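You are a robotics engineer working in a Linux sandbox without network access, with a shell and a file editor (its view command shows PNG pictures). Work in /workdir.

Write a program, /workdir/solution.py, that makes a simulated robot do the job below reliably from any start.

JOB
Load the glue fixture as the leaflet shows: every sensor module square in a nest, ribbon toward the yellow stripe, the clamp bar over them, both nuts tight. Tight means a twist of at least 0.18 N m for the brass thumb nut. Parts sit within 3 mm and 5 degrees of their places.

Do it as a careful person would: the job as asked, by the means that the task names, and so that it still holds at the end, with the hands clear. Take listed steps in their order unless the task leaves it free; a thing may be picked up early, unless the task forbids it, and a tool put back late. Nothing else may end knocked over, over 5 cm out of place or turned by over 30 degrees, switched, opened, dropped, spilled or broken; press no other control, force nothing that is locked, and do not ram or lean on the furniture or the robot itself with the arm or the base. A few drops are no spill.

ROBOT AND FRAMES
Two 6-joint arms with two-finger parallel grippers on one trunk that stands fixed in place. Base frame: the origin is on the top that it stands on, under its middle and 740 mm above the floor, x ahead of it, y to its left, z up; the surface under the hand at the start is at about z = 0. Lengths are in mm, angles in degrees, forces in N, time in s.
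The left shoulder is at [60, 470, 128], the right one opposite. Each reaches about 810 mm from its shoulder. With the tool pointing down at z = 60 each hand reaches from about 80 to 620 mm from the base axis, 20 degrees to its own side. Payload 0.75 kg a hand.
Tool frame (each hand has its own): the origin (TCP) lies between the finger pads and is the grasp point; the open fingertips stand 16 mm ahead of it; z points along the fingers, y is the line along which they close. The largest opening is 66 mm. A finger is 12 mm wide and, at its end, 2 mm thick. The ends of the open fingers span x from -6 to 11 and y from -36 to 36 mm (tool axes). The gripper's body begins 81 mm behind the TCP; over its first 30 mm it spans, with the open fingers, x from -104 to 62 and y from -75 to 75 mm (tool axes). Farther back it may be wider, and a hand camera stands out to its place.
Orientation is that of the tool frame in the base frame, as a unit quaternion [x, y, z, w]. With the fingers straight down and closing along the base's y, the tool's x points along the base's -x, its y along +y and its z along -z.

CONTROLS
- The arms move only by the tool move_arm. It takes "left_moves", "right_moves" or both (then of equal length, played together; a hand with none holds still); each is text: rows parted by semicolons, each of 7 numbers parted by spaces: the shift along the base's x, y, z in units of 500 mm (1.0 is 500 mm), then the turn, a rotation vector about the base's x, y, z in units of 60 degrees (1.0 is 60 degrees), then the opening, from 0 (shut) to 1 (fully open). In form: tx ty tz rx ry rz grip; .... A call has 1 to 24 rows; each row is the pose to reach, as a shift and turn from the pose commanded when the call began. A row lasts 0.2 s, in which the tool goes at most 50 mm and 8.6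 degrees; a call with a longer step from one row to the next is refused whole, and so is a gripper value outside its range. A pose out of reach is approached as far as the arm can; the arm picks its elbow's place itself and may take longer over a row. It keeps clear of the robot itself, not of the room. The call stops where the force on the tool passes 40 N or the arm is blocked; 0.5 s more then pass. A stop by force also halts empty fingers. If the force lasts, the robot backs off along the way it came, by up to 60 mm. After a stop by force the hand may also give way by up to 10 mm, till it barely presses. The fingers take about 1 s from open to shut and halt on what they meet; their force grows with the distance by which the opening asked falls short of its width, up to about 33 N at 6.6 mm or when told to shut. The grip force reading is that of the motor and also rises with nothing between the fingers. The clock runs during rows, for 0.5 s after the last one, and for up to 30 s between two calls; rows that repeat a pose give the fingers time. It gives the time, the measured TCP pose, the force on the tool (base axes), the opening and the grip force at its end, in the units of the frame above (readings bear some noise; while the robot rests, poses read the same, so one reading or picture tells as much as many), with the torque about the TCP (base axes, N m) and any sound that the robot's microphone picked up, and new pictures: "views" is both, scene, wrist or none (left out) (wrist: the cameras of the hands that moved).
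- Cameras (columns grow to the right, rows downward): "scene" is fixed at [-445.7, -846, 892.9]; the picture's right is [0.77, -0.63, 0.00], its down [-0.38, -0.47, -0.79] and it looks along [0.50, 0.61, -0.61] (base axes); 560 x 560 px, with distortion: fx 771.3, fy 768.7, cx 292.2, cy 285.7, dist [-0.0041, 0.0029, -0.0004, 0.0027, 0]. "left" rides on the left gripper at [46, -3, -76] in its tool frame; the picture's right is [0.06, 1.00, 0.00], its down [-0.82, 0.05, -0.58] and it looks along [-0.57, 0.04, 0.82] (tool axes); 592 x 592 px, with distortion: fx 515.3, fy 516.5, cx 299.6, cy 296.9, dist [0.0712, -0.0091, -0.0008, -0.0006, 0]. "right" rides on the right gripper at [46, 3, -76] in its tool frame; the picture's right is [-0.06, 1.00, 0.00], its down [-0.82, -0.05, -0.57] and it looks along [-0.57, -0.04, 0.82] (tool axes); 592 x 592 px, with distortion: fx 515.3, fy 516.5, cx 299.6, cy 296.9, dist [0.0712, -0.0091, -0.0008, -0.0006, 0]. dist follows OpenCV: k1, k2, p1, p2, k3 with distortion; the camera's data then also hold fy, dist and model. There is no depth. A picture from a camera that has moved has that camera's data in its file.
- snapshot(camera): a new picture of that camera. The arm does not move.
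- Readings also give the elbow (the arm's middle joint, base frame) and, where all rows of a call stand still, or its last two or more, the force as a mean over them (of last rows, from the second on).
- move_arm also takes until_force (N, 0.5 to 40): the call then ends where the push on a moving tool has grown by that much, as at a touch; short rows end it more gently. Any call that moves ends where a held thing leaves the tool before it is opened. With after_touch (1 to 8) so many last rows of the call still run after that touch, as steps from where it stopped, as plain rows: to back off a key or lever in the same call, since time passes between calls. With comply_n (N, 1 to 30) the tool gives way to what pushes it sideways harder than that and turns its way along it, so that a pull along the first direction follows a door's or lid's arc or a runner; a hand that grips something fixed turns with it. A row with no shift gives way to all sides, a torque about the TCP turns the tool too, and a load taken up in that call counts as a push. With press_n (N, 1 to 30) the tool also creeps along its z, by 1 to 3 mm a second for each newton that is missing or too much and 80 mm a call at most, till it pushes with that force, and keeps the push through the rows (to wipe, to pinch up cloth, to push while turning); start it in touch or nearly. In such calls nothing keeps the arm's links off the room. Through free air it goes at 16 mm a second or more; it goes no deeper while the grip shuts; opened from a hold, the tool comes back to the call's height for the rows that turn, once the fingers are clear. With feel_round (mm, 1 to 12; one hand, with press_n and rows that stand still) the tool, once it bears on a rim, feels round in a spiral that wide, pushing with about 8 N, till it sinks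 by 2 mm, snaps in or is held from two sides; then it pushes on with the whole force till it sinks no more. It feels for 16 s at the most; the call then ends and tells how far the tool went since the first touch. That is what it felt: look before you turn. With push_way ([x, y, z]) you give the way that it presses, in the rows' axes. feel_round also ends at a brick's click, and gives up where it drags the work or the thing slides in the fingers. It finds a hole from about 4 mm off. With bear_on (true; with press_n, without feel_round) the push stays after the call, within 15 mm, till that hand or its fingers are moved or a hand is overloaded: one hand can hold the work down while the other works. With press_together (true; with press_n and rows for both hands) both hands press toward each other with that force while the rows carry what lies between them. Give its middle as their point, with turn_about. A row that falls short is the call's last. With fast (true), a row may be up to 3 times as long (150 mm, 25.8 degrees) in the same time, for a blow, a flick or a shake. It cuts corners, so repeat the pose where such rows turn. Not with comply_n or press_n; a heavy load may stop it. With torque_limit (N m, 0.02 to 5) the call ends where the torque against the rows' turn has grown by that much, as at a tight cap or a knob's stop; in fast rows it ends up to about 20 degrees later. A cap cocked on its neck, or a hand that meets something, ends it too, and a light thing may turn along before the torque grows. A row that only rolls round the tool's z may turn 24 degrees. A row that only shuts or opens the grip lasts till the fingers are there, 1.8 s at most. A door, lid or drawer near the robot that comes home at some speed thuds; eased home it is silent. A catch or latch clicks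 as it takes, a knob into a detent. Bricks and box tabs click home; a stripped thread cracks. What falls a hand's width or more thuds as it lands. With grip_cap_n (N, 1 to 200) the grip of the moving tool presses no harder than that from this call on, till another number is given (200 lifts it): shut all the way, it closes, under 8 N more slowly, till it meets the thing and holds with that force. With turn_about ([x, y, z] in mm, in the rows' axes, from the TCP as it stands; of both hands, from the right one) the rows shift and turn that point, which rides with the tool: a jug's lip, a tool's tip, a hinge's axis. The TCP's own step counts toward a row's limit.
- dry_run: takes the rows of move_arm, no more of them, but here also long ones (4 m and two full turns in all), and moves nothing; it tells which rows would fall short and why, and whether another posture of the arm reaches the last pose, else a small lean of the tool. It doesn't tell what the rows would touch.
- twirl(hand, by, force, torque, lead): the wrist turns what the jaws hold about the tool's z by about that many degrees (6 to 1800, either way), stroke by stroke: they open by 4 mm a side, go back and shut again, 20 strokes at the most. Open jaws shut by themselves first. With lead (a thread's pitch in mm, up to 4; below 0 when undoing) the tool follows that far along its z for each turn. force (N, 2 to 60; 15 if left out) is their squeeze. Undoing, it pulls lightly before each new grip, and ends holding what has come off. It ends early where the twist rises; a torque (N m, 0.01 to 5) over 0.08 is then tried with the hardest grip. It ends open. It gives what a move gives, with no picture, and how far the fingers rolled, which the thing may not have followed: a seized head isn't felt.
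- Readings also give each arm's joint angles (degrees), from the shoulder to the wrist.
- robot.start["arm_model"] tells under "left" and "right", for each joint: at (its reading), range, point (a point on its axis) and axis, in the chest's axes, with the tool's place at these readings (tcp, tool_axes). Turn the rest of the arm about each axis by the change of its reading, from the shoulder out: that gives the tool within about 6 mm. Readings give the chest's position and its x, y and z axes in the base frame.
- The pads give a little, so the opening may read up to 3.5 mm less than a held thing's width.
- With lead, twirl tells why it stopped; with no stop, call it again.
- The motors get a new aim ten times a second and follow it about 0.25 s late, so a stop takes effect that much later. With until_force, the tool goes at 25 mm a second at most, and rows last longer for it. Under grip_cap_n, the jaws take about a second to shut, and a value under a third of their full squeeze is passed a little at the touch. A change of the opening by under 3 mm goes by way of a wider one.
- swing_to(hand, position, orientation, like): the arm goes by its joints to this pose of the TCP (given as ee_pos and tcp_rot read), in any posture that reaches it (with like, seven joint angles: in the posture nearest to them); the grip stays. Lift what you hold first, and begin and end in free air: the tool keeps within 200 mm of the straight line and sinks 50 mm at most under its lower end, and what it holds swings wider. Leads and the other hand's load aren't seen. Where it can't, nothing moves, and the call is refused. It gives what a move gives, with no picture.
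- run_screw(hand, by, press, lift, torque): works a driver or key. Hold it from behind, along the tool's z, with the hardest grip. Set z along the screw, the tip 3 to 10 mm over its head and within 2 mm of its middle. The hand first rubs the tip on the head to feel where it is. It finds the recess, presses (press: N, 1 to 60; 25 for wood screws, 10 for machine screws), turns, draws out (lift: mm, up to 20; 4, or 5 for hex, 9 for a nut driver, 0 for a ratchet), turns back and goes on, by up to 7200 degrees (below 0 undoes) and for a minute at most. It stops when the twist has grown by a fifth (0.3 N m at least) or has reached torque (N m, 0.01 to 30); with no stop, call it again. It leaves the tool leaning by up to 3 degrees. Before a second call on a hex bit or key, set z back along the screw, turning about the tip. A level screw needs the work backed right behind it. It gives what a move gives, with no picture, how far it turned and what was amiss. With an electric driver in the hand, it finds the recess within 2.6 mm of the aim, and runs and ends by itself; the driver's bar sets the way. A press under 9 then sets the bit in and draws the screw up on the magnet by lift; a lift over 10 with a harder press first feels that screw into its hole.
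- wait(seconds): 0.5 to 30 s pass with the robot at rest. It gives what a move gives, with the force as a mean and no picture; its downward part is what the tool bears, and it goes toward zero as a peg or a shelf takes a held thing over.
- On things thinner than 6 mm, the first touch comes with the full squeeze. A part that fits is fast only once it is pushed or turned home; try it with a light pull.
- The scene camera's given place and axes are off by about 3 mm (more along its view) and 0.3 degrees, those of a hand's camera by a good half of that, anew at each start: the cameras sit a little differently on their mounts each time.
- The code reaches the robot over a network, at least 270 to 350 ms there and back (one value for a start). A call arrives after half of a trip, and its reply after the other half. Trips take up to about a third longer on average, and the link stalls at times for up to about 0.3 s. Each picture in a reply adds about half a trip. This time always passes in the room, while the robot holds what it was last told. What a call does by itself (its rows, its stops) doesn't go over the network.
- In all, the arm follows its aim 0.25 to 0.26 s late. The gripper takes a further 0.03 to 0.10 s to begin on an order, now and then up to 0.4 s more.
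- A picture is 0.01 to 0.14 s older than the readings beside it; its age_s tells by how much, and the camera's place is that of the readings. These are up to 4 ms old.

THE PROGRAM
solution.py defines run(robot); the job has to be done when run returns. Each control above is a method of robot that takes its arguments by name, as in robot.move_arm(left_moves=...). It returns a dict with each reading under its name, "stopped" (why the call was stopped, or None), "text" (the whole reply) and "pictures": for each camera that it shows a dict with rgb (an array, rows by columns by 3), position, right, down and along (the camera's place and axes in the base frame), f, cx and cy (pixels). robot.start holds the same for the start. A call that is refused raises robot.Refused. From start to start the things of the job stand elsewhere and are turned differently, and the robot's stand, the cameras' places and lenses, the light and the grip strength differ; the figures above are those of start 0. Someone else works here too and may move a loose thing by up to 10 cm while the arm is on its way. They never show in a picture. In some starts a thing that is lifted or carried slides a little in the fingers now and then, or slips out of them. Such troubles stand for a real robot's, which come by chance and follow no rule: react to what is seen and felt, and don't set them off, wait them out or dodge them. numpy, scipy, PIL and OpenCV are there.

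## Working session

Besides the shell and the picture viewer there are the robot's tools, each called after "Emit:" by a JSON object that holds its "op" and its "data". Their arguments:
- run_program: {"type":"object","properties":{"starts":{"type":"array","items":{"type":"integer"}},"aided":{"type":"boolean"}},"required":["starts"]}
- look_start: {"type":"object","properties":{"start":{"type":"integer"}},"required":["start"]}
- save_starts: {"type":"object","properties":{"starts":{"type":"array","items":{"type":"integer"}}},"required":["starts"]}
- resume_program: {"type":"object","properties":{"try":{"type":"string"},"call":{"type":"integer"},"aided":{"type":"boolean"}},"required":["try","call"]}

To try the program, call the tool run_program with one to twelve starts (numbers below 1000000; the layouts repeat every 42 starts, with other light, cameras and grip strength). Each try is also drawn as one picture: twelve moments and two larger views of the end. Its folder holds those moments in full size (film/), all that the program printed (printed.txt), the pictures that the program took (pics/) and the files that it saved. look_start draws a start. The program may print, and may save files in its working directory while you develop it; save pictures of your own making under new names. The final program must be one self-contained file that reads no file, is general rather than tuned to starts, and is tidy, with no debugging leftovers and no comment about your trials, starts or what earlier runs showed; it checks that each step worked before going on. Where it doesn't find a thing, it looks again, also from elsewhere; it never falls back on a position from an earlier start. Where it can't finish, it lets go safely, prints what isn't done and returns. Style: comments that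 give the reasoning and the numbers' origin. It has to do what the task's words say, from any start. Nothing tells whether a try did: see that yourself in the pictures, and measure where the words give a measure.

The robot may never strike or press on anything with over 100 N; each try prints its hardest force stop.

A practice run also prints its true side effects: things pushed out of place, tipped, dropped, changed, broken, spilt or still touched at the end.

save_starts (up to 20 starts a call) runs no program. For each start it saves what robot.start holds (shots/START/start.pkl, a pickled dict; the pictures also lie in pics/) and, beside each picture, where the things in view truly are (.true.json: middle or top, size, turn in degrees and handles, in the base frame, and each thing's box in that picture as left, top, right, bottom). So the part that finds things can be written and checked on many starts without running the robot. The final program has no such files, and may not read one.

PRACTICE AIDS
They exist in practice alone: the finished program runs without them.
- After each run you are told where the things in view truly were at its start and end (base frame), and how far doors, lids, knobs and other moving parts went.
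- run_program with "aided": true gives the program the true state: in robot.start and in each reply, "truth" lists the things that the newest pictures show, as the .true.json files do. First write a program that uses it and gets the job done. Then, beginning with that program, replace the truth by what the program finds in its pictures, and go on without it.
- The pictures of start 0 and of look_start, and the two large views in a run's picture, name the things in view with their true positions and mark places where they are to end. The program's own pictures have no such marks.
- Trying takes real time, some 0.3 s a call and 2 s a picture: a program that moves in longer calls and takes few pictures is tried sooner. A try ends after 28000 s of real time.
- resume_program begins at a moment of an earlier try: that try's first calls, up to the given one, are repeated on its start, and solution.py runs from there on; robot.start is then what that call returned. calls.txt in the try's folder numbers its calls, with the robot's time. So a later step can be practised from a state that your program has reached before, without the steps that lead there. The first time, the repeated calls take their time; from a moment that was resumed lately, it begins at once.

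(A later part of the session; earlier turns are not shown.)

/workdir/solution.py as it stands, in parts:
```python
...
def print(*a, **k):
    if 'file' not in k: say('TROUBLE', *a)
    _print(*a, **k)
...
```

```bash
cd /workdir && cat src/*.py > solution.py && python lint.py; awk 'length>120{print FILENAME": "FNR}' solution.py; python -c "import solution; print('ok')"; diff -r src_046 src | grep '^>' ; grep -nE "truth|DEV|pickle|open\(" solution.py; rm -rf src_049; cp -r src src_049
```

```text
ok
> BAR_THICK, BAR_WEB, NUT_WIDTH = 8.0, 30.4, 25.5
> def bar_back_pattern(x, y):
>     """A bar that lies on its back shows no yellow edge."""
>     windows = np.any([rect(x, y - middle, 10, 8, 5.6) for middle in NEST_YS], axis=0)
>     return [*bar_pattern(x, y)[::2], (DARK, False, windows)]
> 
> 
> # How a part may look after a fall.
> FALLEN = {MODULE: [Kind("fallen module", MODULE.shape, pattern, 16, 2, MODULE.yaws)
>                    for pattern in (underside_pattern, flank_pattern)],
>           BAR: [BAR, Kind("fallen bar", BAR.shape, bar_back_pattern, 8, 3, BAR.yaws)], NUT: [NUT]}
> # The four ways in which the bar fills the same outline.
> BAR_TURNS = [np.eye(4), flat(0, 0, 0, 180), pose((0, 0, BAR_THICK), (180, 0, 0)), pose((0, 0, BAR_THICK), (0, 180, 0))]
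>     def borne(self, part):
>         """Whether the table or the fixture may bear a part, leaving room for the tray and the camera's error."""
>         return -8 < part.corners[:, 2].min() < (STUD_TOP if self.over_fixture(part) else 12)
> 
>         if kind is BAR and self.upset:  # its windows and its yellow edge tell how it lies; in doubt, as was thought
>             worths = [self.measure(view, kind, [T @ U], (20, 20, 5, 10, 10, 20), leave_out).worth for U in BAR_TURNS]
>             T = T @ BAR_TURNS[np.argmax(np.multiply(worths, (1.15, 1, 1, 1)))]
>         if kind is BAR and tilt > 2 and norm(seen.T[:3, 3]) < 260 and not self.borne(part):
>             return None  # from close by only a piece of it shows, which other poses fit as well
>         looks = FALLEN[kind] if fallen else [kind]
> def drawn_off(T, part):
>     """The tool pose just clear of a part that was let go. A flat hand leaves level, not to lift what leans on it."""
>     return moved(T, *(-55 * T[:3, 2] * (1, 1, 0))) if tilt_of(T @ DOWN) > 55 else backed(T, part.top + 6)
> 
> 
>     One with no room beside it, or on its back, is taken by the web between its middle windows, the fingers centred
>     in these. A hand that comes in 42 degrees off upright and goes over to the other side can turn it back.
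>         rights = abs(lean) < 80 or (kind, lean) == (BAR, -138)  # whether this grip can set the part on its feet
>         self.cost = cost + abs(lean) / 6 + 40 * (not rights)
>         across = 5.6 - 7.5 * np.sin(np.radians(lean + turn)) if width == BAR_WEB else 0
>         if width == BAR_WEB:
>             height = 3.5
>         elif abs(lean) > 40:
>         self.T = flat(across, along, height, turn) @ pose(turn=(roll, 0, 0)) @ pose(turn=(0, lean, 0)) @ DOWN @ tips
>           for lean in LEANS[:7] for turn in (90, -90) for along in (0, 25, -25, 50, -50, 80, -80)]
>     + [Grasp(BAR, turn, lean, BAR_WEB, 6 - turn / 45) for turn in (0, 180)
>        for lean in (*LEANS[:5], -138, 156, -156, 168, -168)],
>     def strain(self, arm, poses, balls, leave_out=(), table=0.0, tilt=50):
>         if tilt_of(poses[0] @ DOWN) > tilt or (carried(poses[0], balls) @ (0, 0, 1, -1.15)).min() < table - 0.7:
>         return [((30 - gap) / 5, T) for gap, T in zip(gaps, spots) if gap > 16]
>         falls on its feet, the flat bar even from 80; otherwise it is laid on its side or back, to be taken anew. The
>         fingertips may reach the table 4 mm before it.
>         tips, fallen, tilt = ((0, 20, 30, 70, 75, 180), 180, 72) if load.kind is BAR else ((0, 20, 30, 90, 102), 90, 50)
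>         for tip in tips:
>                     poses = [tool, raised(tool, carry_height(load.kind)), drawn_off(tool, Thing(load.kind, T))]
>                     total += self.strain(arm, poses, balls, (), -4, tilt)
>                     if tip >= fallen and total < best[0]:  # the next grip has to be a better one
>                         total += np.clip(self.rough_grip(load, load.kind.lying(spot, fallen * axis))[0] - 12, 0, 20)
> 
>         def room(q):
>             return np.r_[self.gaps(arm, q, balls), carried(forward(arm.side, q), balls)[:, 2].min()]
>         needed = np.minimum(np.minimum(room(start), room(goal)) - 2, 10)
>                 if all(q is not None and (room(q) > needed).all() for q in path):
>         arm.move(drawn_off(arm.tool, part), pace=0.4)
```

Emit:
{"op": "run_program", "data": {"starts": [241,242,243,244,245,246,247,248,249,250]}}

```text
start 241: the program ran to its end; ended at 1351 s after 705 calls; force stops 0; side effects: none; picture: runs/049_start241/film.png
truly, at the start (base frame, mm): sensor module middle [102.0, 247.0, 14.0], turned 90.0 degrees; sensor module middle [211.0, 430.0, 14.0], turned -5.0 degrees; sensor module middle [345.0, -85.0, 14.0], turned 60.0 degrees; sensor module middle [212.0, -26.0, 33.0], turned -81.0 degrees; clamp bar middle [342.0, -312.0, 4.0], turned -137.0 degrees; brass thumb nut middle [164.0, -344.0, 8.0], turned 10.0 degrees; brass thumb nut middle [59.0, -137.0, 8.0], turned -113.0 degrees; leaflet middle [491.0, 31.0, 133.0], turned -92.0 degrees; blue carrier tray middle [263.0, 322.0, 4.0], turned -67.0 degrees
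truly, at the end (base frame, mm): sensor module middle [210.0, 26.0, 30.0], turned 0.0 degrees; sensor module middle [210.0, 75.0, 30.0], turned 0.0 degrees; sensor module middle [210.0, -74.0, 30.0], turned 0.0 degrees; sensor module middle [210.0, -25.0, 30.0], turned 0.0 degrees; clamp bar middle [210.0, 1.0, 32.0], turned -90.0 degrees; brass thumb nut middle [210.0, -118.0, 43.0], turned 17.0 degrees; brass thumb nut middle [210.0, 118.0, 43.0], turned 136.0 degrees; blue carrier tray middle [263.0, 322.0, 4.0], turned -67.0 degrees

start 242: the program ran to its end; ended at 1529 s after 665 calls; force stops 0; side effects: none; picture: runs/049_start242/film.png
truly, at the start (base frame, mm): sensor module middle [328.0, 34.0, 14.0], turned -74.0 degrees; sensor module middle [360.0, 109.0, 14.0], turned 86.0 degrees; sensor module middle [93.0, 201.0, 14.0], turned -171.0 degrees; sensor module middle [211.0, -15.0, 33.0], turned -84.0 degrees; clamp bar middle [104.0, -217.0, 4.0], turned 9.0 degrees; brass thumb nut middle [313.0, -268.0, 8.0], turned -25.0 degrees; brass thumb nut middle [345.0, -46.0, 8.0], turned -25.0 degrees; leaflet middle [500.0, -64.0, 133.0], turned -92.0 degrees; blue carrier tray middle [210.0, 285.0, 4.0], turned -90.0 degrees
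truly, at the end (base frame, mm): sensor module middle [210.0, -24.0, 30.0], turned 0.0 degrees; sensor module middle [209.0, 25.0, 30.0], turned 0.0 degrees; sensor module middle [211.0, 75.0, 30.0], turned 0.0 degrees; sensor module middle [210.0, -75.0, 30.0], turned 1.0 degrees; clamp bar middle [209.0, 0.0, 32.0], turned -90.0 degrees; brass thumb nut middle [210.0, -118.0, 43.0], turned -19.0 degrees; brass thumb nut middle [210.0, 118.0, 43.0], turned 23.0 degrees; blue carrier tray middle [210.0, 285.0, 4.0], turned -90.0 degrees
Trying anew: the right arm was stopped (stopped in row 19 (right hand): the held thing left the tool; the commanded pose is now the measured one)
Trying anew: the clamp bar lies otherwise than it seemed
Trying anew: the fingers did not shut on the clamp bar as they should
Trying anew: the clamp bar lies otherwise than it seemed
Trying anew: the clamp bar is not where it was
Trying anew: the clamp bar lies otherwise than it seemed
Trying anew: the clamp bar lies otherwise than it seemed
Trying anew: the clamp bar lies otherwise than it seemed
Trying anew: the clamp bar lies otherwise than it seemed
Trying anew: the clamp bar lies otherwise than it seemed
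Trying anew: the clamp bar lies otherwise than it seemed

start 243: the program ran to its end; ended at 1211 s after 560 calls; force stops 0; side effects: none; picture: runs/049_start243/film.png
truly, at the start (base frame, mm): sensor module middle [108.0, 96.0, 14.0], turned -160.0 degrees; sensor module middle [319.0, -65.0, 14.0], turned 79.0 degrees; sensor module middle [198.0, 126.0, 14.0], turned 79.0 degrees; sensor module middle [212.0, -126.0, 33.0], turned -81.0 degrees; clamp bar middle [424.0, -410.0, 4.0], turned -174.0 degrees; brass thumb nut middle [114.0, -182.0, 8.0], turned 62.0 degrees; brass thumb nut middle [336.0, -145.0, 8.0], turned -121.0 degrees; leaflet middle [505.0, -56.0, 133.0], turned -94.0 degrees; blue carrier tray middle [277.0, 193.0, 4.0], turned -104.0 degrees
truly, at the end (base frame, mm): sensor module middle [210.0, -75.0, 30.0], turned 0.0 degrees; sensor module middle [210.0, -125.0, 30.0], turned 0.0 degrees; sensor module middle [209.0, -25.0, 30.0], turned 0.0 degrees; sensor module middle [211.0, -174.0, 30.0], turned 0.0 degrees; clamp bar middle [211.0, -99.0, 32.0], turned -90.0 degrees; brass thumb nut middle [210.0, -218.0, 43.0], turned 125.0 degrees; brass thumb nut middle [210.0, 18.0, 43.0], turned -35.0 degrees; blue carrier tray middle [277.0, 193.0, 4.0], turned -104.0 degrees

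start 244: the program ran to its end; ended at 1336 s after 636 calls; force stops 0; side effects: none; picture: runs/049_start244/film.png
truly, at the start (base frame, mm): sensor module middle [409.0, 113.0, 14.0], turned 117.0 degrees; sensor module middle [89.0, 201.0, 14.0], turned -12.0 degrees; sensor module middle [227.0, 329.0, 14.0], turned -117.0 degrees; sensor module middle [262.0, -76.0, 33.0], turned -81.0 degrees; clamp bar middle [183.0, -303.0, 4.0], turned -70.0 degrees; brass thumb nut middle [381.0, 38.0, 8.0], turned -158.0 degrees; brass thumb nut middle [413.0, -24.0, 8.0], turned -11.0 degrees; leaflet middle [574.0, -68.0, 133.0], turned -93.0 degrees; blue carrier tray middle [287.0, 283.0, 4.0], turned -94.0 degrees
truly, at the end (base frame, mm): sensor module middle [260.0, -75.0, 30.0], turned 0.0 degrees; sensor module middle [260.0, -25.0, 30.0], turned 0.0 degrees; sensor module middle [259.0, 26.0, 30.0], turned 0.0 degrees; sensor module middle [260.0, -125.0, 30.0], turned 0.0 degrees; clamp bar middle [259.0, -51.0, 32.0], turned -90.0 degrees; brass thumb nut middle [260.0, 68.0, 43.0], turned -11.0 degrees; brass thumb nut middle [260.0, -168.0, 43.0], turned 139.0 degrees; blue carrier tray middle [287.0, 283.0, 4.0], turned -94.0 degrees
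Trying anew: the sensor module is not where it was

start 245: the program ran to its end; ended at 771 s after 320 calls; force stops 0; side effects: none; picture: runs/049_start245/film.png
truly, at the start (base frame, mm): sensor module middle [140.0, 265.0, 14.0], turned 42.0 degrees; sensor module middle [381.0, 41.0, 14.0], turned 154.0 degrees; sensor module middle [83.0, 304.0, 14.0], turned 148.0 degrees; sensor module middle [262.0, 24.0, 33.0], turned -81.0 degrees; clamp bar middle [372.0, -294.0, 4.0], turned -90.0 degrees; brass thumb nut middle [301.0, -194.0, 8.0], turned 54.0 degrees; brass thumb nut middle [88.0, -49.0, 8.0], turned 135.0 degrees; blue carrier tray middle [260.0, 335.0, 4.0], turned -90.0 degrees; leaflet middle [575.0, 40.0, 133.0], turned -79.0 degrees
truly, at the end (base frame, mm): sensor module middle [260.0, 75.0, 30.0], turned -1.0 degrees; sensor module middle [260.0, 25.0, 30.0], turned 0.0 degrees; sensor module middle [260.0, 125.0, 30.0], turned 1.0 degrees; sensor module middle [260.0, -25.0, 30.0], turned 0.0 degrees; clamp bar middle [182.0, 39.0, 10.0], turned -95.0 degrees; brass thumb nut middle [301.0, -194.0, 8.0], turned 54.0 degrees; brass thumb nut middle [88.0, -49.0, 8.0], turned 135.0 degrees; blue carrier tray middle [260.0, 335.0, 4.0], turned -90.0 degrees
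Trying anew: the right arm was stopped (stopped in row 6 (right hand): the held thing left the tool; the commanded pose is now the measured one)
Trying anew: the clamp bar is not where it was
Trying anew: the clamp bar is not where it was
Trying anew: the clamp bar lies otherwise than it seemed
Trying anew: the clamp bar is not where it was
Trying anew: there is no room to grip the clamp bar that way
Trying anew: no hand can get at the clamp bar
Trying anew: no hand can get at the clamp bar
Trying anew: no hand can get at the clamp bar
Trying anew: the clamp bar is not where it was
Trying anew: the clamp bar is not where it was
Trying anew: the clamp bar is not where it was
Trying anew: the fingers did not shut on the clamp bar as they should
Trying anew: the clamp bar lies otherwise than it seemed
Trying anew: no hand can get at the clamp bar
Trying anew: no hand can get at the clamp bar
Trying anew: no hand can get at the clamp bar
Trying anew: no hand can get at the clamp bar
Trying anew: no hand can get at the clamp bar
Trying anew: no hand can get at the clamp bar
Trying anew: no hand can get at the clamp bar
Not in place: clamp bar, thumb nut

start 246: the program ran to its end; ended at 1305 s after 645 calls; force stops 0; side effects: none; picture: runs/049_start246/film.png
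truly, at the start (base frame, mm): sensor module middle [150.0, 581.0, 14.0], turned 92.0 degrees; sensor module middle [351.0, 425.0, 14.0], turned -13.0 degrees; sensor module middle [348.0, 230.0, 14.0], turned -72.0 degrees; sensor module middle [262.0, 124.0, 33.0], turned -81.0 degrees; clamp bar middle [98.0, -82.0, 4.0], turned 92.0 degrees; brass thumb nut middle [334.0, -213.0, 8.0], turned -132.0 degrees; brass thumb nut middle [258.0, -182.0, 8.0], turned -172.0 degrees; blue carrier tray middle [260.0, 435.0, 4.0], turned -90.0 degrees; leaflet middle [546.0, 121.0, 133.0], turned -80.0 degrees
truly, at the end (base frame, mm): sensor module middle [261.0, 225.0, 30.0], turned 0.0 degrees; sensor module middle [261.0, 175.0, 30.0], turned 0.0 degrees; sensor module middle [261.0, 124.0, 30.0], turned 0.0 degrees; sensor module middle [259.0, 76.0, 30.0], turned 0.0 degrees; clamp bar middle [260.0, 151.0, 32.0], turned -90.0 degrees; brass thumb nut middle [260.0, 32.0, 43.0], turned -69.0 degrees; brass thumb nut middle [260.0, 268.0, 43.0], turned 75.0 degrees; blue carrier tray middle [260.0, 435.0, 4.0], turned -90.0 degrees
Trying anew: the sensor module is not where it was

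start 247: the program ran to its end; ended at 1344 s after 663 calls; force stops 0; side effects: none; picture: runs/049_start247/film.png
truly, at the start (base frame, mm): sensor module middle [69.0, 299.0, 14.0], turned 39.0 degrees; sensor module middle [385.0, 236.0, 14.0], turned 62.0 degrees; sensor module middle [152.0, 45.0, 14.0], turned -126.0 degrees; sensor module middle [262.0, -76.0, 33.0], turned -81.0 degrees; clamp bar middle [370.0, -262.0, 4.0], turned 88.0 degrees; brass thumb nut middle [244.0, -376.0, 8.0], turned 86.0 degrees; brass thumb nut middle [200.0, -211.0, 8.0], turned 155.0 degrees; leaflet middle [536.0, -17.0, 133.0], turned -91.0 degrees; blue carrier tray middle [145.0, 144.0, 4.0], turned -122.0 degrees
truly, at the end (base frame, mm): sensor module middle [260.0, -25.0, 30.0], turned 0.0 degrees; sensor module middle [260.0, 25.0, 30.0], turned 0.0 degrees; sensor module middle [260.0, -74.0, 30.0], turned 0.0 degrees; sensor module middle [259.0, -126.0, 30.0], turned 0.0 degrees; clamp bar middle [259.0, -49.0, 32.0], turned -90.0 degrees; brass thumb nut middle [260.0, -168.0, 43.0], turned 146.0 degrees; brass thumb nut middle [260.0, 68.0, 43.0], turned -8.0 degrees
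Trying anew: the sensor module is not where it was
Trying anew: there is no room to grip the sensor module that way

start 248: the program ran to its end; ended at 1524 s after 744 calls; force stops 0; side effects: none; picture: runs/049_start248/film.png
truly, at the start (base frame, mm): sensor module middle [343.0, 222.0, 14.0], turned -69.0 degrees; sensor module middle [354.0, -37.0, 14.0], turned -166.0 degrees; sensor module middle [175.0, 203.0, 14.0], turned -37.0 degrees; sensor module middle [262.0, 24.0, 33.0], turned -81.0 degrees; clamp bar middle [333.0, -339.0, 4.0], turned 93.0 degrees; brass thumb nut middle [119.0, -126.0, 8.0], turned -164.0 degrees; brass thumb nut middle [63.0, -175.0, 8.0], turned 129.0 degrees; leaflet middle [579.0, 59.0, 133.0], turned -101.0 degrees; blue carrier tray middle [260.0, 335.0, 4.0], turned -90.0 degrees
truly, at the end (base frame, mm): sensor module middle [261.0, 124.0, 30.0], turned 0.0 degrees; sensor module middle [260.0, -26.0, 30.0], turned 0.0 degrees; sensor module middle [259.0, 75.0, 30.0], turned 0.0 degrees; sensor module middle [261.0, 24.0, 30.0], turned 0.0 degrees; clamp bar middle [260.0, 51.0, 32.0], turned -90.0 degrees; brass thumb nut middle [260.0, 168.0, 43.0], turned 80.0 degrees; brass thumb nut middle [260.0, -68.0, 43.0], turned -159.0 degrees; blue carrier tray middle [260.0, 335.0, 4.0], turned -90.0 degrees
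Trying anew: the sensor module is not where it was
Trying anew: the clamp bar has slipped in the fingers
Trying anew: the right arm was stopped (stopped in row 1 (right hand): the held thing left the tool; the commanded pose is now the measured one)
Trying anew: the right arm was stopped (stopped in row 16 (right hand): the held thing left the tool; the commanded pose is now the measured one)

start 249: the program ran to its end; ended at 1298 s after 646 calls; force stops 0; side effects: none; picture: runs/049_start249/film.png
truly, at the start (base frame, mm): sensor module middle [126.0, 160.0, 14.0], turned -54.0 degrees; sensor module middle [382.0, 57.0, 14.0], turned 163.0 degrees; sensor module middle [117.0, 346.0, 14.0], turned -51.0 degrees; sensor module middle [260.0, -69.0, 33.0], turned -76.0 degrees; clamp bar middle [282.0, -485.0, 4.0], turned 147.0 degrees; brass thumb nut middle [71.0, -178.0, 8.0], turned 160.0 degrees; brass thumb nut middle [129.0, -152.0, 8.0], turned 124.0 degrees; leaflet middle [572.0, -28.0, 133.0], turned -75.0 degrees; blue carrier tray middle [260.0, 235.0, 4.0], turned -90.0 degrees
truly, at the end (base frame, mm): sensor module middle [261.0, -24.0, 30.0], turned 0.0 degrees; sensor module middle [260.0, -75.0, 30.0], turned 0.0 degrees; sensor module middle [260.0, 25.0, 30.0], turned 0.0 degrees; sensor module middle [260.0, -124.0, 30.0], turned 0.0 degrees; clamp bar middle [261.0, -50.0, 32.0], turned -90.0 degrees; brass thumb nut middle [260.0, -168.0, 43.0], turned -139.0 degrees; brass thumb nut middle [260.0, 68.0, 43.0], turned 11.0 degrees; blue carrier tray middle [260.0, 235.0, 4.0], turned -90.0 degrees

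start 250: the program ran to its end; ended at 1184 s after 581 calls; force stops 0; side effects: none; picture: runs/049_start250/film.png
truly, at the start (base frame, mm): sensor module middle [400.0, 37.0, 14.0], turned 152.0 degrees; sensor module middle [369.0, 316.0, 14.0], turned -139.0 degrees; sensor module middle [141.0, 269.0, 14.0], turned -29.0 degrees; sensor module middle [262.0, 24.0, 33.0], turned -81.0 degrees; clamp bar middle [305.0, -305.0, 4.0], turned -155.0 degrees; brass thumb nut middle [192.0, -122.0, 8.0], turned 35.0 degrees; brass thumb nut middle [391.0, -61.0, 8.0], turned 26.0 degrees; leaflet middle [574.0, 114.0, 133.0], turned -78.0 degrees; blue carrier tray middle [260.0, 335.0, 4.0], turned -90.0 degrees
truly, at the end (base frame, mm): sensor module middle [259.0, 26.0, 30.0], turned 0.0 degrees; sensor module middle [261.0, 124.0, 30.0], turned 0.0 degrees; sensor module middle [261.0, 74.0, 30.0], turned 0.0 degrees; sensor module middle [260.0, -25.0, 30.0], turned 0.0 degrees; clamp bar middle [260.0, 51.0, 32.0], turned -90.0 degrees; brass thumb nut middle [260.0, -68.0, 43.0], turned 37.0 degrees; brass thumb nut middle [260.0, 168.0, 43.0], turned 91.0 degrees; blue carrier tray middle [260.0, 335.0, 4.0], turned -90.0 degrees
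Trying anew: the sensor module is not where it was
```

```bash
cd /workdir; cat src_049/*.py | cmp - solution.py && echo same; for r in 242 248 245; do ls runs/049_start$r/pics | grep png | tail -n 60 | tr '\n' ' '; echo; echo; done; python - <<'EOF'
import glob,cv2,numpy as np
ims=[]
for r in range(241,251):
    f=sorted(glob.glob(f'runs/049_start{r}/pics/*t.png'),key=lambda p:int(p.split('/')[-1].split('_')[0]))[-1]
    im=cv2.resize(cv2.imread(f),(380,380)); cv2.putText(im,str(r),(5,24),0,.8,(0,0,255),2); ims.append(im)
cv2.imwrite('m3.png',np.vstack([np.hstack(ims[:5]),np.hstack(ims[5:])]))
EOF
```

```text
same
265_left.png 268_left.png 270_left.png 274_right.png 277_left.png 279_left.png 281_left.png 284_left.png 287_left.png 289_left.png 292_right.png 294_right.png 303_right.png 305_right.png 312_right.png 316_right.png 318_right.png 329_right.png 332_right.png 340_right.png 344_left.png 348_right.png 351_left.png 354_right.png 357_left.png 361_right.png 363_right.png 371_right.png 375_right.png 377_right.png 380_right.png 388_right.png 394_right.png 396_right.png 398_right.png 400_right.png 402_right.png 407_right.png 411_right.png 413_right.png 423_right.png 428_right.png 430_right.png 437_right.png 441_left.png 443_left.png 453_left.png 456_left.png 458_left.png 463_left.png 465_left.png 566_left.png 569_right.png 571_right.png 579_right.png 582_right.png 584_right.png 589_right.png 591_right.png 722_right.png 

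200_left.png 202_left.png 211_left.png 217_left.png 220_left.png 222_left.png 226_left.png 229_left.png 234_right.png 236_right.png 249_right.png 252_left.png 256_right.png 258_right.png 266_right.png 273_right.png 276_left.png 279_right.png 282_right.png 289_right.png 292_right.png 294_right.png 296_right.png 307_right.png 314_right.png 323_right.png 329_right.png 331_right.png 333_right.png 335_right.png 336_right.png 341_right.png 344_right.png 346_right.png 354_right.png 358_right.png 360_right.png 367_right.png 371_left.png 374_left.png 382_left.png 385_left.png 387_left.png 396_left.png 401_left.png 403_left.png 405_left.png 407_left.png 410_left.png 549_left.png 552_right.png 554_right.png 564_right.png 567_right.png 569_right.png 576_right.png 582_right.png 584_right.png 588_right.png 800_right.png 

097_left.png 110_left.png 114_left.png 117_left.png 126_left.png 128_left.png 130_left.png 134_left.png 154_left.png 158_left.png 166_left.png 170_left.png 172_left.png 182_left.png 189_left.png 195_left.png 202_left.png 204_left.png 206_left.png 210_left.png 233_left.png 236_left.png 245_left.png 250_left.png 252_left.png 256_left.png 258_left.png 262_left.png 266_left.png 268_left.png 271_right.png 273_right.png 285_right.png 288_right.png 295_left.png 298_left.png 300_left.png 302_left.png 305_left.png 307_left.png 309_left.png 312_left.png 314_left.png 316_left.png 318_left.png 320_left.png 324_right.png 327_left.png 330_left.png 333_left.png 335_left.png 347_left.png 349_left.png 352_left.png 354_left.png 356_left.png 358_left.png 360_left.png 362_left.png 364_left.png 
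```

View /workdir/m3.png

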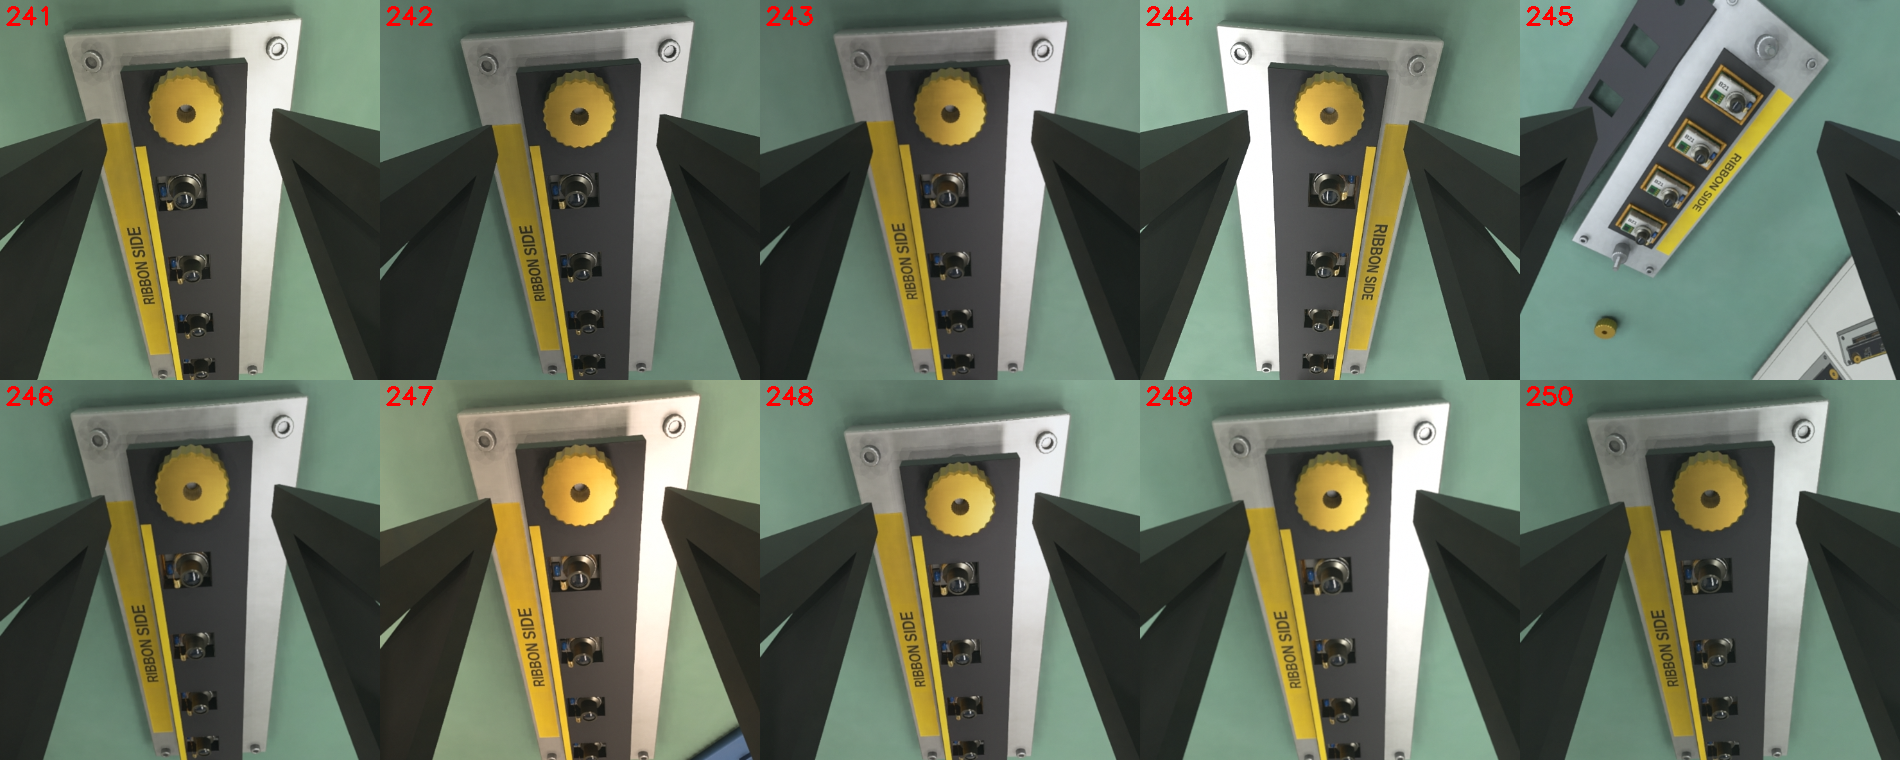

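```bash
cd /workdir; ls -la solution.py; cat src_049/*.py | cmp - solution.py && echo identical; python3 -m py_compile solution.py && echo compiles; wc -l solution.py
```

```text
-rw-r--r-- 1 agent agent 107718 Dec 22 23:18 solution.py
identical
compiles
2055 solution.py
```

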